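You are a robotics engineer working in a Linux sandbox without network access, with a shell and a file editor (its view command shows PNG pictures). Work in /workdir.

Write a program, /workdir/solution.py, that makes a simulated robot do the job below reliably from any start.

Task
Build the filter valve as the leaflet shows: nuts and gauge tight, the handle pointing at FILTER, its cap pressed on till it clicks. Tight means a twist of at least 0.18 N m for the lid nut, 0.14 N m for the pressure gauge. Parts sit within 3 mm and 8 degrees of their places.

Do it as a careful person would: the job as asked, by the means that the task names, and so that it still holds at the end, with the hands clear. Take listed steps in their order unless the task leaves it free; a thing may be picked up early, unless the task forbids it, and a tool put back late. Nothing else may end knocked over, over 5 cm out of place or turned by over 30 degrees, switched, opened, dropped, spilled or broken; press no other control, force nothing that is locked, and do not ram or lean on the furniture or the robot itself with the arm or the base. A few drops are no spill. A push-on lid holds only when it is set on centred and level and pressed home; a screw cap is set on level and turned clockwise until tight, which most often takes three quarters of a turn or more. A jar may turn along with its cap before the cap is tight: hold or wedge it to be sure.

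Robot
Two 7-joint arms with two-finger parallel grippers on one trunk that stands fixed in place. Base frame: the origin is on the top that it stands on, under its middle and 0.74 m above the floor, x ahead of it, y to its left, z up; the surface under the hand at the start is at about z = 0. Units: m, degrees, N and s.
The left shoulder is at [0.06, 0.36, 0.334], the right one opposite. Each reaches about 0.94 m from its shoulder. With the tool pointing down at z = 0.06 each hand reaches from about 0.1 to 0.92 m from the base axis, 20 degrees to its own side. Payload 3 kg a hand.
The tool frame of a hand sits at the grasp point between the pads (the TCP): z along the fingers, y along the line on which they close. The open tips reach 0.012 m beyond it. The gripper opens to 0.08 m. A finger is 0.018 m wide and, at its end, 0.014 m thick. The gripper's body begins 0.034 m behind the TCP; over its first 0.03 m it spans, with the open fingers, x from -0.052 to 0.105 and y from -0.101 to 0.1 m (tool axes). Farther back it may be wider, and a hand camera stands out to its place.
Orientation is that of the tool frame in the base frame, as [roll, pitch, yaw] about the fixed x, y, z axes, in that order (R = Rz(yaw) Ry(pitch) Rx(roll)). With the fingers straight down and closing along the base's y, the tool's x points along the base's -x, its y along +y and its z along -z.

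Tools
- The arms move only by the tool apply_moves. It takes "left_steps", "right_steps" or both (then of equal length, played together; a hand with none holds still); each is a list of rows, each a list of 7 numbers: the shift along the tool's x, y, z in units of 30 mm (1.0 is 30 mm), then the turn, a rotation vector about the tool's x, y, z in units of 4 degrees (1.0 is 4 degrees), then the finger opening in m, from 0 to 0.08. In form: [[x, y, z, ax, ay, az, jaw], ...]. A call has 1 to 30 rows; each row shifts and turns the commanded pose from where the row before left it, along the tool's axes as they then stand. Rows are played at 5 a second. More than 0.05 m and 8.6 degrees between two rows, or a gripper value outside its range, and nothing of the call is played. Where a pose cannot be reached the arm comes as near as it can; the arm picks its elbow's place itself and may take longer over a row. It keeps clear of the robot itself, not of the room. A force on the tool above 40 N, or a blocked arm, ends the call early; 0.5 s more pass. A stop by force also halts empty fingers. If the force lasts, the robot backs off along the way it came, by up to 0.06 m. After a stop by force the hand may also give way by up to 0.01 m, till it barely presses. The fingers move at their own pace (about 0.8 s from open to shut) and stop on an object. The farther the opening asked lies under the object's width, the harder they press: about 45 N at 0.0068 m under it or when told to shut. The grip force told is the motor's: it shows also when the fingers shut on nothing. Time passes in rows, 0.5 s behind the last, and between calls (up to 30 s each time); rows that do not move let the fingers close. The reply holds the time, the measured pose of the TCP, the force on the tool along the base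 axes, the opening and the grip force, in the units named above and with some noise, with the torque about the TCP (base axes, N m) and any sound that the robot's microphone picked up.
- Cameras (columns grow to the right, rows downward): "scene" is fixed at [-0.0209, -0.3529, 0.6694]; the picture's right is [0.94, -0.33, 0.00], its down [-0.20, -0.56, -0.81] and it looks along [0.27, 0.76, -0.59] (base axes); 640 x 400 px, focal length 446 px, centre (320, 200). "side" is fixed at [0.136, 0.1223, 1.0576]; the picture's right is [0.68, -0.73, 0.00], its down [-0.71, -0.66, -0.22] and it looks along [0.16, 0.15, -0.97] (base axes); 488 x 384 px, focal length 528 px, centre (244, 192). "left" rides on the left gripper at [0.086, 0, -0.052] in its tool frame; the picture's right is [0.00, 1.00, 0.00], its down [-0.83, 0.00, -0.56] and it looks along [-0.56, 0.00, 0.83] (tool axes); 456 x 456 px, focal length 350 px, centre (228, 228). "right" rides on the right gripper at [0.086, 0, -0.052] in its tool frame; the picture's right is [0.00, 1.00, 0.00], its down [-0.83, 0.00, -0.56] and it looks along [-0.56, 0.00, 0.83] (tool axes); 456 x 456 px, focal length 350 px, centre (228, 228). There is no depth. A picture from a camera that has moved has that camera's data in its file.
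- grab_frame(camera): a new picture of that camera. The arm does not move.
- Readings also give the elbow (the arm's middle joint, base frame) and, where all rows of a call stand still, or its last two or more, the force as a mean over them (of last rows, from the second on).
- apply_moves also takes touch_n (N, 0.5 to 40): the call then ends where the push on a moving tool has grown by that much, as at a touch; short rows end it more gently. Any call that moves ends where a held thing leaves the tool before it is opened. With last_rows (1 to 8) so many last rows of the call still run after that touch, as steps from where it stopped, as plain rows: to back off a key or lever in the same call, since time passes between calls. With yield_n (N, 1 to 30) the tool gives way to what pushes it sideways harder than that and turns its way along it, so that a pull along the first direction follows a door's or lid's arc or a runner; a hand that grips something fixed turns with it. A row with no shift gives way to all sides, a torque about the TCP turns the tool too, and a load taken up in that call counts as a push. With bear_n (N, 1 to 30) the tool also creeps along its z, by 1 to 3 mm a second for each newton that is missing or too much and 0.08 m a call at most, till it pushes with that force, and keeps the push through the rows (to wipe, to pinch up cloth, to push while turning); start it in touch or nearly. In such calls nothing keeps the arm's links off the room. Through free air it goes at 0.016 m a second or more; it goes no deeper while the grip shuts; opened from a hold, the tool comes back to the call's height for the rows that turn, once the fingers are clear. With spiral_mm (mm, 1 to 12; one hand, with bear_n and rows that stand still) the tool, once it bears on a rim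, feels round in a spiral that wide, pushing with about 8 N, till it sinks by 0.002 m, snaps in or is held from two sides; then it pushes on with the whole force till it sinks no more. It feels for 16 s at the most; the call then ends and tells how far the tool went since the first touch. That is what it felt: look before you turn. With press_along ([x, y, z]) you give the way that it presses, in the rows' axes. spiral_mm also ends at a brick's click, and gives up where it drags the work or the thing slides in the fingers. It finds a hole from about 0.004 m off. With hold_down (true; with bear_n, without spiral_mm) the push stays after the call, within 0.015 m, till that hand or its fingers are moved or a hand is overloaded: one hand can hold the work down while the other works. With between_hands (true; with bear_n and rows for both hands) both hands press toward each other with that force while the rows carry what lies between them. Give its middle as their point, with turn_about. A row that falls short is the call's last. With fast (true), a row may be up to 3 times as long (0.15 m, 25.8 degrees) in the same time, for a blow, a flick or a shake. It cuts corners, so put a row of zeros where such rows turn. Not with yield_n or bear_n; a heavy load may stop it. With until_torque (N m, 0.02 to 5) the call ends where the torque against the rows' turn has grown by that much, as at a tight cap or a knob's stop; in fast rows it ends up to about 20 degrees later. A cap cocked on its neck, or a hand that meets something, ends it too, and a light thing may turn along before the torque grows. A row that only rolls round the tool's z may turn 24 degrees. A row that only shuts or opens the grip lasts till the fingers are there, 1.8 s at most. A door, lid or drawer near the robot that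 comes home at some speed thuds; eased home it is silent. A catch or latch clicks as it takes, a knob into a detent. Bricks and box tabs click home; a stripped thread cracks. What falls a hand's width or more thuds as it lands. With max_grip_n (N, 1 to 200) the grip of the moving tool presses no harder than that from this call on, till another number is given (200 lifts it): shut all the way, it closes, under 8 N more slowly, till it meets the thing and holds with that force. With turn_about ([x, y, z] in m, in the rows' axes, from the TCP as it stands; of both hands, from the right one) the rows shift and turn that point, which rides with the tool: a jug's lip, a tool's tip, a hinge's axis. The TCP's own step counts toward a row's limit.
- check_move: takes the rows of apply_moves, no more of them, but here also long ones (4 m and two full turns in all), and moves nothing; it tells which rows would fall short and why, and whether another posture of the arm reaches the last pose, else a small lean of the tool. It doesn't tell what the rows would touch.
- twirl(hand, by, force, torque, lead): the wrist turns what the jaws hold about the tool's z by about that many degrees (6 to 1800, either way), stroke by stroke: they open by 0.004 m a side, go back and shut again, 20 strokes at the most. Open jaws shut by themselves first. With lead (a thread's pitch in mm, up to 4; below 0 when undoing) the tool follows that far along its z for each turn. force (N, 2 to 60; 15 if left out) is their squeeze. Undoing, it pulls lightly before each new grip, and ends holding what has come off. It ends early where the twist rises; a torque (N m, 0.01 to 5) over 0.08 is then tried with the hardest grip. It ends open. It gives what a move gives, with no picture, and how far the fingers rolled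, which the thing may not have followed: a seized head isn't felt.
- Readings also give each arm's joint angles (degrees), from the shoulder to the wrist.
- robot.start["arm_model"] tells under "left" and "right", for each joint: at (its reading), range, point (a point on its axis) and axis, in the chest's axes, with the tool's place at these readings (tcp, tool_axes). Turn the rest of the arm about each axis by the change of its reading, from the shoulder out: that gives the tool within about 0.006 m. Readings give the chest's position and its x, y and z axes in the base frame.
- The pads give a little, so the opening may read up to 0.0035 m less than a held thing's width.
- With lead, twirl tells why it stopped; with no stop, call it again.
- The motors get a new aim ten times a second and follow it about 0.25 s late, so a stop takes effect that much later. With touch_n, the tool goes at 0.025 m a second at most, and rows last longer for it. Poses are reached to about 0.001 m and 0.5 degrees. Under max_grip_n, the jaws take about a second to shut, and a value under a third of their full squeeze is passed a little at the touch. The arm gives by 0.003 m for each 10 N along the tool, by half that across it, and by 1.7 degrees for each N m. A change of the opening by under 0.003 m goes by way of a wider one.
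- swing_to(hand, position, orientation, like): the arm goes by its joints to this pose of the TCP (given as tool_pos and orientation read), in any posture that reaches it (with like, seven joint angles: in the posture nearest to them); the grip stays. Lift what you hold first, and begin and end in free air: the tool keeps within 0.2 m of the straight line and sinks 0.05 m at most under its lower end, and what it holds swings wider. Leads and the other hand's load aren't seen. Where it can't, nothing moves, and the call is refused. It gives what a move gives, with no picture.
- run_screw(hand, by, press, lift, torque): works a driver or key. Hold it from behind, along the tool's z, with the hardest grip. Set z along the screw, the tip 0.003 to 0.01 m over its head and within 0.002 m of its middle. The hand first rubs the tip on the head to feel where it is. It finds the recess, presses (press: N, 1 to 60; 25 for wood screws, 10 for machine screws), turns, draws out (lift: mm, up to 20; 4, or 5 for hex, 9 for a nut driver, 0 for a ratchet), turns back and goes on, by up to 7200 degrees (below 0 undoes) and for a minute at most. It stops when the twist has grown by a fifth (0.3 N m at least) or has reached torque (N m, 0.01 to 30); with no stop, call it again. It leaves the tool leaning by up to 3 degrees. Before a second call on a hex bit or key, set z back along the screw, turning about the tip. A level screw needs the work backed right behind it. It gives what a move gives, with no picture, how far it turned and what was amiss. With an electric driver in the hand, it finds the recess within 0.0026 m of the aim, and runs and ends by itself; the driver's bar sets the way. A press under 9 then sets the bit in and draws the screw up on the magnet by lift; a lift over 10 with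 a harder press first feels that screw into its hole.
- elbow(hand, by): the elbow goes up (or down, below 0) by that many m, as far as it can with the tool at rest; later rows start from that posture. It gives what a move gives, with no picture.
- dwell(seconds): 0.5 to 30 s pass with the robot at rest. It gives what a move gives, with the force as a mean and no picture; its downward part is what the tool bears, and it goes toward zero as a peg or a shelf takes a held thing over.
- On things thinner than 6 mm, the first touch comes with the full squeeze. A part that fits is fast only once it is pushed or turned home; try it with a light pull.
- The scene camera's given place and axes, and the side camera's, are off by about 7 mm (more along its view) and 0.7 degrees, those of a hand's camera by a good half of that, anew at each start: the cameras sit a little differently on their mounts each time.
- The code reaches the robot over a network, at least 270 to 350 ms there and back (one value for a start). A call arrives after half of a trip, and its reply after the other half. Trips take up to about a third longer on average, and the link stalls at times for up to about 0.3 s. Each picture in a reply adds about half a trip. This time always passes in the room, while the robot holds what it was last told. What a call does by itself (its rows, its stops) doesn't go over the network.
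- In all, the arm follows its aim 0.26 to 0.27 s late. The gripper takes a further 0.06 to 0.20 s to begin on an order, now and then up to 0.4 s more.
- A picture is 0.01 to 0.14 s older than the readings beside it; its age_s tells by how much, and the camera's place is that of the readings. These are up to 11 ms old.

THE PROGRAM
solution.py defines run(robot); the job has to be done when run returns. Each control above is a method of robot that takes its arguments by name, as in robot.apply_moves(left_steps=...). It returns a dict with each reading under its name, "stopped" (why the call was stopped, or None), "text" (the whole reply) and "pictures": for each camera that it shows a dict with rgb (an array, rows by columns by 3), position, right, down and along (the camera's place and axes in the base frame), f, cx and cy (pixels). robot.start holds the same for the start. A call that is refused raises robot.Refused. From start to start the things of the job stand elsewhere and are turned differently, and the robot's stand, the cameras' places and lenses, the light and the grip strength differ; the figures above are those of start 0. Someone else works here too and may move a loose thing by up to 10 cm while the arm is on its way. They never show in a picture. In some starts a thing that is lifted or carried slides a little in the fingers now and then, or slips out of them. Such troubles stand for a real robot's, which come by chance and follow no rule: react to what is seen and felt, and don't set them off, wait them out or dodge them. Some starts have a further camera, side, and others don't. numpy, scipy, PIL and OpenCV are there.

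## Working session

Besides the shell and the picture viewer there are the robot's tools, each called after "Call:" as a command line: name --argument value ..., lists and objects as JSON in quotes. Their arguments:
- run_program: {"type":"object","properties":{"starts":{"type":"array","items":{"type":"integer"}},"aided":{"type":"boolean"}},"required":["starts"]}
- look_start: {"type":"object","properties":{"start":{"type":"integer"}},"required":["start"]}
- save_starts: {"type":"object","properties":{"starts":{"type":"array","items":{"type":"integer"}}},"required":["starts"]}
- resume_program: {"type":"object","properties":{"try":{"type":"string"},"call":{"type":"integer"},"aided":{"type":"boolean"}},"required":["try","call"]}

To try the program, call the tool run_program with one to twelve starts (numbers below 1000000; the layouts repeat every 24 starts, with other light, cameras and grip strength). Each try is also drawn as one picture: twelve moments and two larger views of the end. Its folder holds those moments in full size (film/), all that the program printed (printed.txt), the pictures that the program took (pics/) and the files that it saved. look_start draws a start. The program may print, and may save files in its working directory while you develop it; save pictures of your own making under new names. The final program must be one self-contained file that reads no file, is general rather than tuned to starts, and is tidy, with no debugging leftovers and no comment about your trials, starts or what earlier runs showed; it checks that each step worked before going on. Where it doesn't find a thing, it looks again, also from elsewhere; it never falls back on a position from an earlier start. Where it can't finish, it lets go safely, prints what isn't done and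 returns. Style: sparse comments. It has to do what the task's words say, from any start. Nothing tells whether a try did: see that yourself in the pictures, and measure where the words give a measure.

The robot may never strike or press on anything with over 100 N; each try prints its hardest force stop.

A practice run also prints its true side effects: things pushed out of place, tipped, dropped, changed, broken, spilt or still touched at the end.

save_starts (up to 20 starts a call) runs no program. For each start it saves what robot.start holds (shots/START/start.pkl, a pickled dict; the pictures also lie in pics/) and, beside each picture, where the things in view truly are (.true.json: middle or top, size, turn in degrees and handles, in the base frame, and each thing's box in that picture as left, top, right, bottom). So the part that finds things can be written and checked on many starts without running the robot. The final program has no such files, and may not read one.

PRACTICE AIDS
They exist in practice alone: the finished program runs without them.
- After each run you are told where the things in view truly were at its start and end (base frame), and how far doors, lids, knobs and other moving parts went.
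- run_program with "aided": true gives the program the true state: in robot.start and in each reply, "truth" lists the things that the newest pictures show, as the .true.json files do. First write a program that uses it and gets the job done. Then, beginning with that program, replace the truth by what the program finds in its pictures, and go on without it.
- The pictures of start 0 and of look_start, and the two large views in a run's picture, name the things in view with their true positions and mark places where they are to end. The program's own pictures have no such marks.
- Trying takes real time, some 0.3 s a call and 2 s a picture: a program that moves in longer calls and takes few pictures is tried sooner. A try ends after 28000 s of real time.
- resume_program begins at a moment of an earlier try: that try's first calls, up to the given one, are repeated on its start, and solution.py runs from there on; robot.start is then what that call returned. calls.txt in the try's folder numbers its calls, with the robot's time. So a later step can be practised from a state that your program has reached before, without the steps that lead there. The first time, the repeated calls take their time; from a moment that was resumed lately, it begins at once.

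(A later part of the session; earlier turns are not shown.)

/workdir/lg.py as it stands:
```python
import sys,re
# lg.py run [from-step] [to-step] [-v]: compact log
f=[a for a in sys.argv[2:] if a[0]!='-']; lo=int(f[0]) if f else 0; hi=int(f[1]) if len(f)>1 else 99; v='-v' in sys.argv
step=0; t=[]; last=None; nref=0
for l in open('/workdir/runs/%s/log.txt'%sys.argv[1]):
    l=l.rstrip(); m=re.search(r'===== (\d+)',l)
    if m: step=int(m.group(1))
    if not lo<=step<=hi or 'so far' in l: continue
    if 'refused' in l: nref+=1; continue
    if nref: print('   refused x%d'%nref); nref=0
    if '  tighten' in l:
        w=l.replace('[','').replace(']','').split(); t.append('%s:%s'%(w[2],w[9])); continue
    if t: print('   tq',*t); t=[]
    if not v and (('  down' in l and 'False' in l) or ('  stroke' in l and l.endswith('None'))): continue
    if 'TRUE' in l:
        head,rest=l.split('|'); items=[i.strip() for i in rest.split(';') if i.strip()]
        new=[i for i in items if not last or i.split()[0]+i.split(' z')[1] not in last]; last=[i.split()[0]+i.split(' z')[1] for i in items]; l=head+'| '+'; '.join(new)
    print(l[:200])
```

```bash
cd /workdir; cat solution.py; ls runs | tail; wc -l src/*.py dev/sol.py; cat dev/fliptest.py
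```

```text
import sys,os; sys.path.insert(0,'/workdir/dev')
from fliptest import *
def run(robot):
    n=int(os.getcwd().split('start')[-1])
    if n==41: return flips(robot,['nut','cap','rotor'])
    if n==25: return flips(robot,['gauge','spring','seat','collar'])
    run_steps(*start(robot))
026_start21
026_start28
026_start45
026_start52
027_start8
028_start8
029_start25
029_start32
029_start41
029_start47
    13 src/00_head.py
   134 src/10_kin.py
   172 src/20_parts.py
   214 src/30_vision.py
    95 src/35_find.py
   114 src/37_fallen.py
   383 src/40_arm.py
   230 src/50_look.py
   317 src/55_hands.py
   461 src/60_job.py
  2133 dev/sol.py
  4266 total
from devjob import *
import traceback
def truth(J,r,kind):
    note('TRUTH',*['%s tilt %s yaw %s;'%(t['centre'],t['tilt'],t['yaw']) for t in r.truth if KIND.get(t['name'])==kind])
def flips(robot,kinds):
    J,r=start(robot); A=J.arm
    try:
        J.attempt(J.begin); checkpoint('0',J)
        for kind in kinds:
            note('=====',0,kind,A.state['clock'])
            try:
                others=sorted(J.loose(kind),key=lambda p:abs(J.reach(p.p)-.45))[1:]
                mine=lambda:[p for p in J.loose(kind) if not p.upright or all(np.linalg.norm(p.p-o.p)>.01 for o in others)][0]
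                if kind=='rotor':
                    g0=J.grasps
                    def g(part):
                        o,op=g0(part); return [x for x in o if abs(x.poses[1][1][2,0]-np.sin(np.radians(40)))<.05],op
                    J.grasps=g
                    try: J.pick(mine())
                    finally: del J.grasps
                    spots=J.room.grid[::3,::3].reshape(-1,3); spots=spots[(J.reach(spots)>.3)&(J.reach(spots)<.62)&(spots[:,0]>.16)&(spots[:,1]>-.1)]
                    ks=np.argsort(-J.room.clearance(spots+[0,0,.004]))[:3]
                    o=A.approach([Option([(spots[k]+[0,0,.2],tool_axes(y,0)),(spots[k]+[0,0,.19],tool_axes(y,32)),(spots[k]+[0,0,.09],tool_axes(y,65))]) for k in ks for y in ALL_YAWS[::2]],.06)
                    A.move(*o.poses[1]); A.move(*o.poses[2]); A.grip(.08); J.empty_hand(); A.move(*o.poses[1]); A.move(*o.poses[0])
                    J.last_seen[kind]=[o.poses[2][0]]; J.find_missing(); truth(J,r,kind)
                else:
                    for k in range(2 if kind in('nut','cap','gauge') else 1):
                        p=mine(); p.reverse(); J.pick(p); J.set_aside(); J.find_missing(); truth(J,r,kind)
                def back():
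                    for k in range(5):
                        if J.held: J.set_aside()
                        J.find_missing(); truth(J,r,kind)
                        if mine().upright: return
                        J.pick(mine())
                J.attempt(back); note('RESULT',kind,mine().p,mine().R[:,2]); checkpoint(kind,J)
            except Trouble as e:
                note('TROUBLE-TEST',kind,str(e))
                with suppress(Trouble): J.recover(e,1)
            except Exception: print(traceback.format_exc(),file=LOG)
    except Exception: print(traceback.format_exc(),file=LOG)
    finally: save()
```

Call:
run_program --starts '[41,25,32,57,63,71]' --aided true

```text
start 41: the program ran to its end; ended at 619 s after 318 calls; force stops 0; side effects: none; picture: runs/030_start41/film.png
truly, at the start (base frame, m): filter valve body middle [0.362, 0.592, 0.041], turned -94.0 degrees; spider gasket middle [0.281, 0.372, 0.009], turned -98.0 degrees; valve rotor middle [0.261, 0.098, 0.05], turned 111.0 degrees; spring seat middle [0.15, 0.625, 0.004], turned 32.0 degrees; spring seat middle [0.138, 0.451, 0.004], turned 132.0 degrees; valve spring middle [0.331, 0.221, 0.01], turned -81.0 degrees; valve lid middle [0.483, 0.229, 0.028], turned 86.0 degrees; thrust collar middle [0.179, 0.326, 0.004], turned 73.0 degrees; valve handle middle [0.534, 0.403, 0.009], turned 179.0 degrees; lid nut middle [0.375, 0.43, 0.008], turned -42.0 degrees; lid nut middle [0.375, 0.366, 0.008], turned -90.0 degrees; lid nut middle [0.448, 0.42, 0.008], turned -116.0 degrees; lid nut middle [0.442, 0.358, 0.008], turned 17.0 degrees; stem cap middle [0.217, 0.529, 0.006], turned -53.0 degrees; pressure gauge middle [0.39, 0.751, 0.015], turned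 108.0 degrees; carton of backwash hose middle [0.655, -0.05, 0.04], turned -92.0 degrees
truly, at the end (base frame, m): filter valve body middle [0.362, 0.592, 0.041], turned -94.0 degrees; spider gasket middle [0.281, 0.372, 0.009], turned -98.0 degrees; valve rotor middle [0.339, 0.147, 0.05], turned 112.0 degrees; spring seat middle [0.15, 0.625, 0.004], turned 32.0 degrees; spring seat middle [0.138, 0.451, 0.004], turned 132.0 degrees; valve spring middle [0.331, 0.221, 0.01], turned -81.0 degrees; valve lid middle [0.483, 0.229, 0.028], turned 86.0 degrees; thrust collar middle [0.179, 0.326, 0.004], turned 73.0 degrees; valve handle middle [0.534, 0.403, 0.009], turned 179.0 degrees; lid nut middle [0.375, 0.43, 0.008], turned -42.0 degrees; lid nut middle [0.375, 0.366, 0.008], turned -90.0 degrees; lid nut middle [0.424, 0.025, 0.008], turned 84.0 degrees; lid nut middle [0.442, 0.358, 0.008], turned 17.0 degrees; stem cap middle [0.21, 0.769, 0.006], turned -70.0 degrees; pressure gauge middle [0.39, 0.751, 0.015], turned 108.0 degrees; carton of backwash hose middle [0.655, -0.05, 0.04], turned -92.0 degrees

start 25: the program ran to its end; ended at 523 s after 268 calls; force stops 0; side effects: none; picture: runs/030_start25/film.png
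truly, at the start (base frame, m): filter valve body middle [0.308, 0.571, 0.041], turned -89.0 degrees; spider gasket middle [0.208, 0.39, 0.009], turned -70.0 degrees; valve rotor middle [0.151, 0.222, 0.05], turned 158.0 degrees; spring seat middle [0.253, 0.714, 0.004], turned -30.0 degrees; spring seat middle [0.065, 0.475, 0.004], turned 63.0 degrees; valve spring middle [0.32, 0.262, 0.01], turned -100.0 degrees; valve lid middle [0.346, 0.15, 0.028], turned -93.0 degrees; thrust collar middle [0.106, 0.596, 0.004], turned -129.0 degrees; valve handle middle [0.459, 0.357, 0.009], turned 1.0 degrees; lid nut middle [0.469, 0.499, 0.008], turned -29.0 degrees; lid nut middle [0.307, 0.393, 0.008], turned -96.0 degrees; lid nut middle [0.385, 0.391, 0.008], turned 165.0 degrees; lid nut middle [0.451, 0.449, 0.008], turned -82.0 degrees; stem cap middle [0.238, 0.776, 0.006], turned 81.0 degrees; pressure gauge middle [0.426, 0.771, 0.015], turned -137.0 degrees; carton of backwash hose middle [0.605, -0.05, 0.04], turned -92.0 degrees
truly, at the end (base frame, m): filter valve body middle [0.308, 0.571, 0.041], turned -89.0 degrees; spider gasket middle [0.208, 0.39, 0.009], turned -70.0 degrees; valve rotor middle [0.151, 0.222, 0.05], turned 158.0 degrees; spring seat middle [0.278, 0.91, 0.004], turned -114.0 degrees; spring seat middle [0.065, 0.475, 0.004], turned 63.0 degrees; valve spring middle [0.209, 0.005, 0.01], turned 63.0 degrees; valve lid middle [0.346, 0.15, 0.028], turned -93.0 degrees; thrust collar middle [0.357, -0.007, 0.004], turned -159.0 degrees; valve handle middle [0.459, 0.357, 0.009], turned 1.0 degrees; lid nut middle [0.469, 0.499, 0.008], turned -29.0 degrees; lid nut middle [0.307, 0.393, 0.008], turned -96.0 degrees; lid nut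 middle [0.385, 0.391, 0.008], turned 165.0 degrees; lid nut middle [0.451, 0.449, 0.008], turned -82.0 degrees; stem cap middle [0.238, 0.776, 0.006], turned 81.0 degrees; pressure gauge middle [0.376, 0.793, 0.015], turned -144.0 degrees; carton of backwash hose middle [0.605, -0.05, 0.04], turned -92.0 degrees

start 32: the program ran to its end; ended at 1562 s after 753 calls; force stops 0; side effects: none; picture: runs/030_start32/film.png
truly, at the start (base frame, m): filter valve body middle [0.365, 0.585, 0.041], turned -88.0 degrees; spider gasket middle [0.265, 0.414, 0.009], turned -84.0 degrees; valve rotor middle [0.171, 0.179, 0.05], turned -68.0 degrees; spring seat middle [0.36, 0.783, 0.004], turned 115.0 degrees; spring seat middle [0.192, 0.604, 0.004], turned -53.0 degrees; valve spring middle [0.433, 0.452, 0.01], turned -15.0 degrees; valve lid middle [0.367, 0.181, 0.028], turned 109.0 degrees; thrust collar middle [0.065, 0.476, 0.004], turned -89.0 degrees; valve handle middle [0.52, 0.464, 0.009], turned -176.0 degrees; lid nut middle [0.38, 0.443, 0.008], turned -76.0 degrees; lid nut middle [0.51, 0.338, 0.008], turned -74.0 degrees; lid nut middle [0.407, 0.391, 0.008], turned -175.0 degrees; lid nut middle [0.391, 0.348, 0.008], turned -79.0 degrees; stem cap middle [0.205, 0.527, 0.006], turned 96.0 degrees; pressure gauge middle [0.444, 0.778, 0.015], turned 92.0 degrees; carton of backwash hose middle [0.655, -0.05, 0.04], turned -92.0 degrees
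truly, at the end (base frame, m): filter valve body middle [0.398, 0.161, 0.041], turned 150.0 degrees; spider gasket middle [0.393, 0.152, 0.053], turned 78.0 degrees; valve rotor middle [0.393, 0.152, 0.099], turned -31.0 degrees; spring seat middle [0.393, 0.152, 0.104], turned -6.0 degrees; spring seat middle [0.392, 0.152, 0.077], turned -84.0 degrees; valve spring middle [0.393, 0.152, 0.09], turned 167.0 degrees; valve lid middle [0.391, 0.148, 0.088], turned 150.0 degrees; thrust collar middle [0.393, 0.152, 0.12], turned 141.0 degrees; valve handle middle [0.379, 0.129, 0.133], turned 150.0 degrees; lid nut middle [0.363, 0.218, 0.082], turned -179.0 degrees; lid nut middle [0.326, 0.128, 0.082], turned -55.0 degrees; lid nut middle [0.465, 0.159, 0.082], turned -32.0 degrees; lid nut middle [0.406, 0.082, 0.082], turned 133.0 degrees; stem cap middle [0.393, 0.152, 0.149], turned 167.0 degrees; pressure gauge middle [0.444, 0.241, 0.077], turned -29.0 degrees; yellow brush ring middle [0.26, -0.75, 0.009], turned -35.0 degrees

start 57: the program ran to its end; ended at 1797 s after 915 calls; force stops 0; side effects: none; picture: runs/030_start57/film.png
truly, at the start (base frame, m): filter valve body middle [0.371, 0.27, 0.041], turned -90.0 degrees; spider gasket middle [0.089, 0.151, 0.009], turned 127.0 degrees; valve rotor middle [0.228, -0.111, 0.05], turned 15.0 degrees; spring seat middle [0.324, -0.002, 0.004], turned -70.0 degrees; spring seat middle [0.153, 0.274, 0.004], turned 51.0 degrees; valve spring middle [0.215, 0.164, 0.01], turned -127.0 degrees; valve lid middle [0.455, -0.187, 0.028], turned 67.0 degrees; thrust collar middle [0.131, 0.01, 0.004], turned -90.0 degrees; valve handle middle [0.505, 0.07, 0.009], turned 28.0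 degrees; lid nut middle [0.225, 0.237, 0.008], turned 118.0 degrees; lid nut middle [0.341, 0.096, 0.008], turned 48.0 degrees; lid nut middle [0.413, 0.105, 0.008], turned -94.0 degrees; lid nut middle [0.42, 0.057, 0.008], turned -85.0 degrees; stem cap middle [0.196, 0.349, 0.006], turned -172.0 degrees; pressure gauge middle [0.385, 0.421, 0.015], turned -107.0 degrees; carton of filter cartridges middle [0.655, 0.51, 0.06], turned -87.0 degrees
truly, at the end (base frame, m): filter valve body middle [0.366, 0.113, 0.041], turned 148.0 degrees; spider gasket middle [0.36, 0.105, 0.053], turned -140.0 degrees; valve rotor middle [0.36, 0.105, 0.099], turned -33.0 degrees; spring seat middle [0.361, 0.105, 0.077], turned 166.0 degrees; spring seat middle [0.361, 0.105, 0.104], turned 72.0 degrees; valve spring middle [0.36, 0.105, 0.09], turned -144.0 degrees; valve lid middle [0.358, 0.101, 0.088], turned 148.0 degrees; thrust collar middle [0.361, 0.105, 0.12], turned -60.0 degrees; valve handle middle [0.346, 0.082, 0.133], turned 147.0 degrees; lid nut middle [0.432, 0.109, 0.082], turned 0.0 degrees; lid nut middle [0.371, 0.034, 0.082], turned 132.0 degrees; lid nut middle [0.332, 0.171, 0.082], turned 94.0 degrees; lid nut middle [0.292, 0.083, 0.082], turned 86.0 degrees; stem cap middle [0.36, 0.105, 0.149], turned 29.0 degrees; pressure gauge middle [0.414, 0.192, 0.077], turned -168.0 degrees; carton of filter cartridges middle [0.655, 0.51, 0.06], turned -87.0 degrees

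start 63: the program ran to its end; ended at 1930 s after 930 calls; force stops 0; side effects: none; picture: runs/030_start63/film.png
truly, at the start (base frame, m): filter valve body middle [0.282, 0.623, 0.041], turned -91.0 degrees; spider gasket middle [0.225, 0.431, 0.009], turned -82.0 degrees; valve rotor middle [0.205, 0.191, 0.05], turned 166.0 degrees; spring seat middle [0.117, 0.693, 0.004], turned -34.0 degrees; spring seat middle [0.363, 0.783, 0.004], turned 28.0 degrees; valve spring middle [0.031, 0.469, 0.01], turned 91.0 degrees; valve lid middle [0.395, 0.172, 0.028], turned -85.0 degrees; thrust collar middle [0.089, 0.566, 0.004], turned -164.0 degrees; valve handle middle [0.455, 0.435, 0.009], turned 159.0 degrees; lid nut middle [0.326, 0.448, 0.008], turned -114.0 degrees; lid nut middle [0.343, 0.393, 0.008], turned -94.0 degrees; lid nut middle [0.467, 0.534, 0.008], turned -101.0 degrees; lid nut middle [0.388, 0.45, 0.008], turned -100.0 degrees; stem cap middle [0.092, 0.637, 0.006], turned 29.0 degrees; pressure gauge middle [0.446, 0.77, 0.015], turned 56.0 degrees; carton of backwash hose middle [0.605, 0.0, 0.04], turned -92.0 degrees
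truly, at the end (base frame, m): filter valve body middle [0.283, 0.081, 0.041], turned 164.0 degrees; spider gasket middle [0.281, 0.071, 0.053], turned -124.0 degrees; valve rotor middle [0.28, 0.071, 0.099], turned -16.0 degrees; spring seat middle [0.281, 0.072, 0.104], turned -140.0 degrees; spring seat middle [0.281, 0.072, 0.077], turned -78.0 degrees; valve spring middle [0.279, 0.07, 0.09], turned 36.0 degrees; valve lid middle [0.279, 0.067, 0.088], turned 164.0 degrees; thrust collar middle [0.281, 0.072, 0.12], turned -114.0 degrees; valve handle middle [0.483, 0.42, 0.009], turned 155.0 degrees; lid nut middle [0.235, 0.128, 0.082], turned 132.0 degrees; lid nut middle [0.221, 0.032, 0.082], turned -157.0 degrees; lid nut middle [0.349, 0.095, 0.082], turned 135.0 degrees; lid nut middle [0.31, 0.006, 0.082], turned 89.0 degrees; stem cap middle [0.092, 0.637, 0.006], turned 29.0 degrees; pressure gauge middle [0.309, 0.17, 0.077], turned -35.0 degrees; filter valve leaflet middle [0.608, 0.475, 0.133], turned -90.0 degrees

start 71: the program ran to its end; ended at 1850 s after 846 calls; force stops 0; side effects: none; picture: runs/030_start71/film.png
truly, at the start (base frame, m): filter valve body middle [0.236, 0.17, 0.041], turned 170.0 degrees; spider gasket middle [-0.019, -0.134, 0.009], turned 96.0 degrees; valve rotor middle [0.194, -0.345, 0.05], turned 162.0 degrees; spring seat middle [0.148, -0.007, 0.004], turned 76.0 degrees; spring seat middle [0.21, -0.155, 0.004], turned 139.0 degrees; valve spring middle [0.246, 0.009, 0.01], turned -30.0 degrees; valve lid middle [0.361, -0.318, 0.028], turned -8.0 degrees; thrust collar middle [0.211, -0.084, 0.004], turned -42.0 degrees; valve handle middle [0.402, -0.069, 0.009], turned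 160.0 degrees; lid nut middle [0.323, -0.015, 0.008], turned -100.0 degrees; lid nut middle [0.13, -0.21, 0.008], turned 40.0 degrees; lid nut middle [0.291, -0.105, 0.008], turned -66.0 degrees; lid nut middle [0.306, -0.163, 0.008], turned -114.0 degrees; stem cap middle [0.084, -0.123, 0.006], turned -107.0 degrees; pressure gauge middle [0.399, 0.163, 0.015], turned 82.0 degrees; filter valve leaflet middle [0.564, -0.1, 0.133], turned -90.0 degrees
truly, at the end (base frame, m): filter valve body middle [0.243, -0.128, 0.041], turned -145.0 degrees; spider gasket middle [0.248, -0.136, 0.053], turned -1.0 degrees; valve rotor middle [0.248, -0.137, 0.099], turned 35.0 degrees; spring seat middle [0.248, -0.137, 0.077], turned -146.0 degrees; spring seat middle [0.248, -0.136, 0.104], turned -122.0 degrees; valve spring middle [0.248, -0.137, 0.09], turned -97.0 degrees; valve lid middle [0.25, -0.14, 0.088], turned -145.0 degrees; thrust collar middle [0.248, -0.136, 0.12], turned 59.0 degrees; valve handle middle [0.263, -0.159, 0.133], turned -145.0 degrees; lid nut middle [0.318, -0.155, 0.082], turned 60.0 degrees; lid nut middle [0.242, -0.208, 0.082], turned -61.0 degrees; lid nut middle [0.176, -0.136, 0.082], turned 129.0 degrees; lid nut middle [0.273, -0.069, 0.082], turned 1.0 degrees; stem cap middle [0.248, -0.137, 0.149], turned -57.0 degrees; pressure gauge middle [0.19, -0.052, 0.077], turned -168.0 degrees; blue brush ring middle [0.26, -0.75, 0.009], turned -57.0 degrees
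```

```bash
cd /workdir; for s in 41 25; do echo == $s; cat runs/030_start$s/printed.txt | head -20; grep -v "hold\|located\|  turned\|slid\|body" runs/030_start$s/log.txt | cut -c1-220; done
```

```text
== 41
#50/11 calibrated [-2.5 -0.718 7.4 -0.0875 -0.178 -0.17] [0.372 0.591 0] -93.8 0.781
#50/11 ===== 0 nut 85.1
#59/11 gripped nut False 24.9 [22.1] [0.1 -0.1 -0.2] tilt 26.0
#68/11 put down nut [447.8 47.7 15.6] -0.257
#85/15 inspected nut [0.448 0.0496 0.008] 3 edges 0.25
#85/15   outlines [0.449 0.0495 0.0124] axis [-0.5 -0.866 6.12e-17] 0.891
#85/15 TRUTH [0.375, 0.43, 0.008] tilt 0 yaw -42.0; [0.375, 0.366, 0.008] tilt 0 yaw -90.0; [0.449, 0.05, 0.012] tilt 90 yaw -31.0; [0.442, 0.358, 0.008] tilt 0 yaw 17.0;
#90/15 gripped nut False 24.7 [21.9] [0.4 -0.7 -0.2] tilt 10.0
#96/15 put down nut [423.7 47.6 6.0] 0.863
#112/19 inspected nut [0.425 0.0501 0.008] 3 edges 0.368
#112/19   outlines [0.425 0.0505 0.008] axis [-4.59e-17 -1.14e-16 -1.0] 0.892
#112/19 TRUTH [0.375, 0.43, 0.008] tilt 0 yaw -42.0; [0.375, 0.366, 0.008] tilt 0 yaw -90.0; [0.425, 0.051, 0.008] tilt 180 yaw -49.0; [0.442, 0.358, 0.008] tilt 0 yaw 17.0;
#112/19 TRUTH [0.375, 0.43, 0.008] tilt 0 yaw -42.0; [0.375, 0.366, 0.008] tilt 0 yaw -90.0; [0.425, 0.051, 0.008] tilt 180 yaw -49.0; [0.442, 0.358, 0.008] tilt 0 yaw 17.0;
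#117/19 gripped nut False 23.9 [21.8] [-0.4 0.6 -0.1] tilt 26.0
#127/19 put down nut [423.4 23.8 16.3] -0.261
#142/23 inspected nut [0.428 0.0257 0.008] 3 edges 0.174
#142/23   outlines [0.428 0.0249 0.0124] axis [0.309 0.951 6.12e-17] 0.882
#142/23 TRUTH [0.375, 0.43, 0.008] tilt 0 yaw -42.0; [0.375, 0.366, 0.008] tilt 0 yaw -90.0; [0.428, 0.025, 0.012] tilt 90 yaw 160.0; [0.442, 0.358, 0.008] tilt 0 yaw 17.0;
#148/23 gripped nut False 25.0 [21.3] [0 0.6 0.5] tilt 26.0
#155/23 put down nut [424.1 24.7 2.8] 0.966
#172/27 inspected nut [0.425 0.0252 0.008] 3 edges 0.742
#172/27 TRUTH [0.375, 0.43, 0.008] tilt 0 yaw -42.0; [0.375, 0.366, 0.008] tilt 0 yaw -90.0; [0.424, 0.025, 0.008] tilt 0 yaw 84.0; [0.442, 0.358, 0.008] tilt 0 yaw 17.0;
#172/27 RESULT nut [0.425 0.0249 0] [0 0 1.0]
#172/27 ===== 0 cap 335.1
#180/27 gripped cap False 22.6 [22.5] [0.2 0.6 0.9] tilt 50.0
#186/27 put down cap [208.7 744.6 13.8] -0.208
#201/31 inspected cap [0.209 0.742 0.00575] 3 edges 0.114
#201/31   outlines [0.21 0.739 0.0123] axis [0.375 -0.927 6.12e-17] 0.923
#204/32   cap [0.238]
#204/32 TRUTH [0.21, 0.74, 0.012] tilt 86 yaw 29.0;
#211/32 gripped cap False 23.0 [21.9] [-0.2 -0.1 0] tilt 20.0
#213/32 refused swing_to it found no way there; nothing moved
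#219/32 put down cap [232.0 743.6 5.9] 0.934
#236/36 inspected cap [0.23 0.748 0.00575] 3 edges 0.502
#236/36   outlines [0.231 0.747 0.00575] axis [0 0 1.0] 0.895
#236/36   cap [1.042, 1.022, 0.83]
#236/36 TRUTH [0.23, 0.747, 0.006] tilt 180 yaw 62.0;
#236/36 TRUTH [0.23, 0.747, 0.006] tilt 180 yaw 62.0;
#241/36 gripped cap False 24.3 [21.8] [-0.4 -0.2 -0.1] tilt 26.0
#247/36 put down cap [231.8 769.0 15.4] -0.262
#263/40 inspected cap [0.23 0.773 0.00575] 3 edges 0.228
#263/40   outlines [0.23 0.773 0.0123] axis [-0.766 -0.643 6.12e-17] 0.95
#266/41   cap [0.082]
#266/41 TRUTH [0.229, 0.773, 0.012] tilt 86 yaw 129.0;
#272/41 gripped cap False 23.1 [22.1] [-0.3 0.8 -0.6] tilt 26.0
#273/41 refused swing_to it found no way there; nothing moved
#279/41 put down cap [208.2 767.8 3.6] 0.966
#295/45 inspected cap [0.21 0.769 0.00575] 3 edges 0.707
#295/45   cap [0.036, 0.024, 0.034]
#295/45 TRUTH [0.21, 0.769, 0.006] tilt 0 yaw -70.0;
#295/45 RESULT cap [0.21 0.769 0] [0 0 1.0]
#295/45 ===== 0 rotor 586.4
#302/46 TROUBLE-TEST rotor the rotor has been moved
#316/50 inspected rotor [0.331 0.141 0.0503] 3 edges 0.682
#316/50 real time 383.9
== 25
#44/11 calibrated [0.802 -0.408 8.0 -0.217 -0.0144 0.117] [0.318 0.571 0] -89.2 0.805
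#47/12 ===== 0 gauge 79.0
#53/12 gripped gauge False 41.3 [39.0] [-0.3 -0.1 -0.1] tilt 26.0
#64/12 put down gauge [400.1 767.9 25.2] -0.259
#78/16 inspected gauge [0.406 0.763 0.015] 3 edges 0.117
#78/16   outlines [0.408 0.762 0.021] axis [-0.643 0.766 6.12e-17] 0.781
#78/16 TRUTH [0.408, 0.763, 0.021] tilt 90 yaw 40.0;
#84/16 gripped gauge False 40.6 [38.6] [-1.1 0.1 0.6] tilt 0
#89/16 put down gauge [400.0 768.5 21.1] 0.00175
#103/20 inspected gauge [0.408 0.757 0.015] 3 edges 0.101
#103/20   outlines [0.41 0.757 0.021] axis [-0.799 0.602 6.12e-17] 0.756
#103/20 TRUTH [0.409, 0.758, 0.021] tilt 90 yaw 49.0;
#103/20 TRUTH [0.409, 0.758, 0.021] tilt 90 yaw 49.0;
#108/20 gripped gauge False 41.3 [39.0] [0.3 -0.3 -0.3] tilt 26.0
#114/20 put down gauge [375.8 792.5 2.3] 0.965
#128/24 inspected gauge [0.376 0.792 0.015] 3 edges 0.737
#128/24 TRUTH [0.376, 0.793, 0.015] tilt 0 yaw -144.0;
#128/24 RESULT gauge [0.376 0.793 0] [0 0 1.0]
#128/24 ===== 0 spring 244.0
#135/24 gripped spring False 28.2 [38.7] [-0.2 -0.8 0.1] tilt 26.0
#147/24 put down spring [207.9 -0.0879 19.8] -0.262
#163/28 inspected spring [0.208 0.00395 0.0096] 3 edges 0.311
#163/28   outlines [0.208 0.00561 0.0143] axis [-0.682 0.731 6.12e-17] 0.62
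#163/28 TRUTH [0.208, 0.005, 0.014] tilt 90 yaw 55.0;
#163/28 TRUTH [0.208, 0.005, 0.014] tilt 90 yaw 55.0;
#171/28 gripped spring False 29.2 [39.0] [-0.5 0.7 1.6] tilt 20.0
#173/28 refused swing_to it found no way there; nothing moved
#173/28 refused swing_to it found no way there; nothing moved
#180/28 put down spring [207.7 -0.663 5.1] 0.934
#196/32 inspected spring [0.209 0.00434 0.0096] 3 edges 0.686
#196/32 TRUTH [0.209, 0.005, 0.01] tilt 180 yaw 63.0;
#196/32 RESULT spring [0.209 0.00446 0] [0 0 1]
#196/32 ===== 0 seat 382.9
#204/32 gripped seat False 32.4 [38.8] [0.3 0.5 0] tilt 26.0
#215/32 put down seat [255.3 911.3 18.7] -0.259
#229/36 inspected seat [0.277 0.91 0.004] 3 edges 0.887
#229/36 TRUTH [0.278, 0.91, 0.004] tilt 0 yaw -114.0; [0.065, 0.475, 0.004] tilt 0 yaw 63.0;
#229/36 TRUTH [0.278, 0.91, 0.004] tilt 0 yaw -114.0; [0.065, 0.475, 0.004] tilt 0 yaw 63.0;
#229/36 RESULT seat [0.277 0.91 0] [0 0 1.0]
#229/36 ===== 0 collar 449.2
#234/36 gripped collar False 41.8 [39.4] [0.2 0.7 -0.6] tilt 26.0
#251/36 put down collar [351.9 -23.5 21.2] -0.257
#266/40 inspected collar [0.357 -0.00772 0.004] 3 edges 0.762
#266/40 TRUTH [0.357, -0.007, 0.004] tilt 0 yaw -159.0;
#266/40 TRUTH [0.357, -0.007, 0.004] tilt 0 yaw -159.0;
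#266/40 RESULT collar [0.356 -0.00729 0] [0 0 1.0]
#266/40 real time 336.6
```

```bash
cd /workdir; for s in 32 57 63 71; do echo == $s; cat runs/030_start$s/printed.txt | head -20; python lg.py 030_start$s | grep -v "hold\|located\|  turned\|slid\|body" | cut -c1-200 | grep -i "=====\|trouble\|wrung\|click\|error\|Trace"; done
```

```text
== 32
#0/-1 ===== 0 finding the parts 0
#48/12 ===== 2 gasket 82.8
#79/17 ===== 3 rotor 144.8
#133/23 ===== 4 lower seat 244.8
#162/27 ===== 5 spring 302.3
#188/31 ===== 6 upper seat 345.6
#215/36 ===== 7 lid 389.7
#246/40 ===== 8 nut 1 447.2
#282/44 ===== 9 nut 2 540.9
#316/48 ===== 10 nut 3 632.0
#352/52 ===== 11 nut 4 725.0
#363/54 TROUBLE start_if_handy nut 4 the arm was stopped on its way
#414/62 ===== 12 tightening nut 4 863.9
#461/65 wrung [0.12 0.21 0.24 0.32 0.41]
#465/66 ===== 13 tightening nut 3 975.7
#480/67 wrung [0.25 0.2 0.39]
#484/68 ===== 14 tightening nut 2 1019.1
#534/71 wrung [0.14 0.23 0.25 0.35]
#538/72 ===== 15 tightening nut 1 1136.6
#554/73 wrung [0.26 0.22 0.39]
#558/74 ===== 16 gauge 1179.4
#593/78 ===== 17 tightening the gauge 1275.2
#606/79 wrung [0.14 0.22 0.18 0.55]
#617/80 ===== 19 collar 1319.4
#670/86 ===== 20 handle 1416.3
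#712/91 ===== 21 cap 1492.8
== 57
#0/-1 ===== 0 finding the parts 0
#47/11 ===== 2 gasket 74.8
#83/15 ===== 3 rotor 163.0
#94/17 TROUBLE stack rotor the arm was stopped on its way
#134/25 ===== 4 lower seat 249.4
#177/30 ===== 5 spring 327.9
#191/32 TROUBLE stack spring the arm was stopped on its way
#243/40 ===== 6 upper seat 439.6
#254/42 TROUBLE stack upper seat a part slipped out of the fingers
#295/52 ===== 7 lid 522.6
#328/57 ===== 8 nut 1 587.1
#386/62 ===== 9 nut 2 723.3
#386/62 ===== 10 nut 3 723.3
#422/66 ===== 11 nut 4 817.5
#460/70 ===== 12 tightening nut 4 909.5
#506/73 wrung [0.16 0.2 0.2 0.31 0.29]
#510/74 ===== 13 tightening nut 3 1006.1
#535/75 wrung [0.08 0.15 0.18 0.14 0.16 0.08 -0.03 0.23 0.34 0.46]
#539/76 ===== 14 tightening nut 2 1061.8
#577/80 TROUBLE tighten nut 2 the arm was stopped on its way
#601/86 TROUBLE tighten nut 2 no way for the arm to get there
#699/95 wrung [0.16 0.31 0.41]
#703/96 ===== 15 tightening nut 1 1400.1
#722/97 wrung [0.13 0.09 -0.1 0.22 0.27 0.26]
#726/98 ===== 16 gauge 1443.4
#759/102 ===== 17 tightening the gauge 1528.3
#772/103 wrung [0.16 0.19 0.23 0.46]
#785/104 ===== 19 collar 1574.0
#813/108 ===== 20 handle 1619.2
#859/114 ===== 21 cap 1696.3
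== 63
#0/-1 ===== 0 finding the parts 0
#48/11 ===== 2 gasket 80.0
#93/16 TROUBLE stack gasket the gasket did not go into its place
#113/19 ===== 3 rotor 196.9
#168/24 ===== 4 lower seat 298.4
#196/30 ===== 5 spring 344.4
#241/35 ===== 6 upper seat 428.2
#266/39 ===== 7 lid 469.5
#302/43 TROUBLE stack lid the lid did not go into its place
#328/45 TROUBLE stack lid the lid did not go into its place
#373/50 ===== 8 nut 1 703.4
#407/54 ===== 9 nut 2 793.6
#445/58 ===== 10 nut 3 893.7
#482/62 ===== 11 nut 4 990.9
#520/66 ===== 12 tightening nut 4 1098.6
#570/69 wrung [0.09 0.21 0.26 0.37]
#574/70 ===== 13 tightening nut 3 1217.7
#594/71 wrung [-0.02 0.14 0.08 -0.05 0.28 0.2 0.39]
#598/72 ===== 14 tightening nut 2 1265.8
#650/75 wrung [0.37 0.35]
#654/76 ===== 15 tightening nut 1 1386.8
#670/77 wrung [0.17 0.28 0.26]
#674/78 ===== 16 gauge 1430.4
#714/82 ===== 17 tightening the gauge 1531.9
#727/83 wrung [0.18 0.26 0.17 0.38]
#742/84 ===== 19 collar 1586.4
#774/88 ===== 20 handle 1641.6
#785/89 TROUBLE fit_handle the fingers did not close on the handle as they should
#811/94 TROUBLE fit_handle the fingers did not close on the handle as they should
#828/98 TROUBLE fit_handle the handle cannot be reached
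#847/100 TROUBLE fit_handle the handle cannot be reached
#865/102 TROUBLE fit_handle the handle cannot be reached
#886/104 TROUBLE fit_handle the handle cannot be reached
#904/106 TROUBLE fit_handle the handle cannot be reached
#925/108 TROUBLE fit_handle the handle cannot be reached
== 71
#0/-1 ===== 0 finding the parts 0
#68/14 ===== 2 gasket 120.3
#127/19 ===== 3 rotor 253.8
#191/24 ===== 4 lower seat 387.7
#215/28 ===== 5 spring 430.1
#272/33 ===== 6 upper seat 551.5
#296/37 ===== 7 lid 596.5
#328/41 ===== 8 nut 1 659.4
#389/46 ===== 9 nut 2 815.7
#427/50 ===== 10 nut 3 922.3
#468/54 ===== 11 nut 4 1030.7
#521/59 ===== 12 tightening nut 4 1159.9
#565/62 wrung [0.15 0.25 0.41]
#569/63 ===== 13 tightening nut 3 1266.5
#585/64 wrung [0.13 0.15 0.3 0.35]
#589/65 ===== 14 tightening nut 2 1309.2
#642/68 wrung [0.08 0.2 0.32 0.29]
#646/69 ===== 15 tightening nut 1 1440.8
#663/70 wrung [0.1 0.24 0.31 0.4]
#667/71 ===== 16 gauge 1485.0
#699/75 ===== 17 tightening the gauge 1579.1
#711/76 wrung [0.18 0.22 0.52]
#723/77 ===== 19 collar 1626.0
#748/81 ===== 20 handle 1671.0
#748/81 TROUBLE fit_handle the handle cannot be reached
#808/88 ===== 21 cap 1782.2
```

```bash
cd /workdir; python lg.py 030_start63 770 835 | cut -c1-260; echo; python lg.py 030_start71 745 812 | cut -c1-240
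```

```text
(no output)
```

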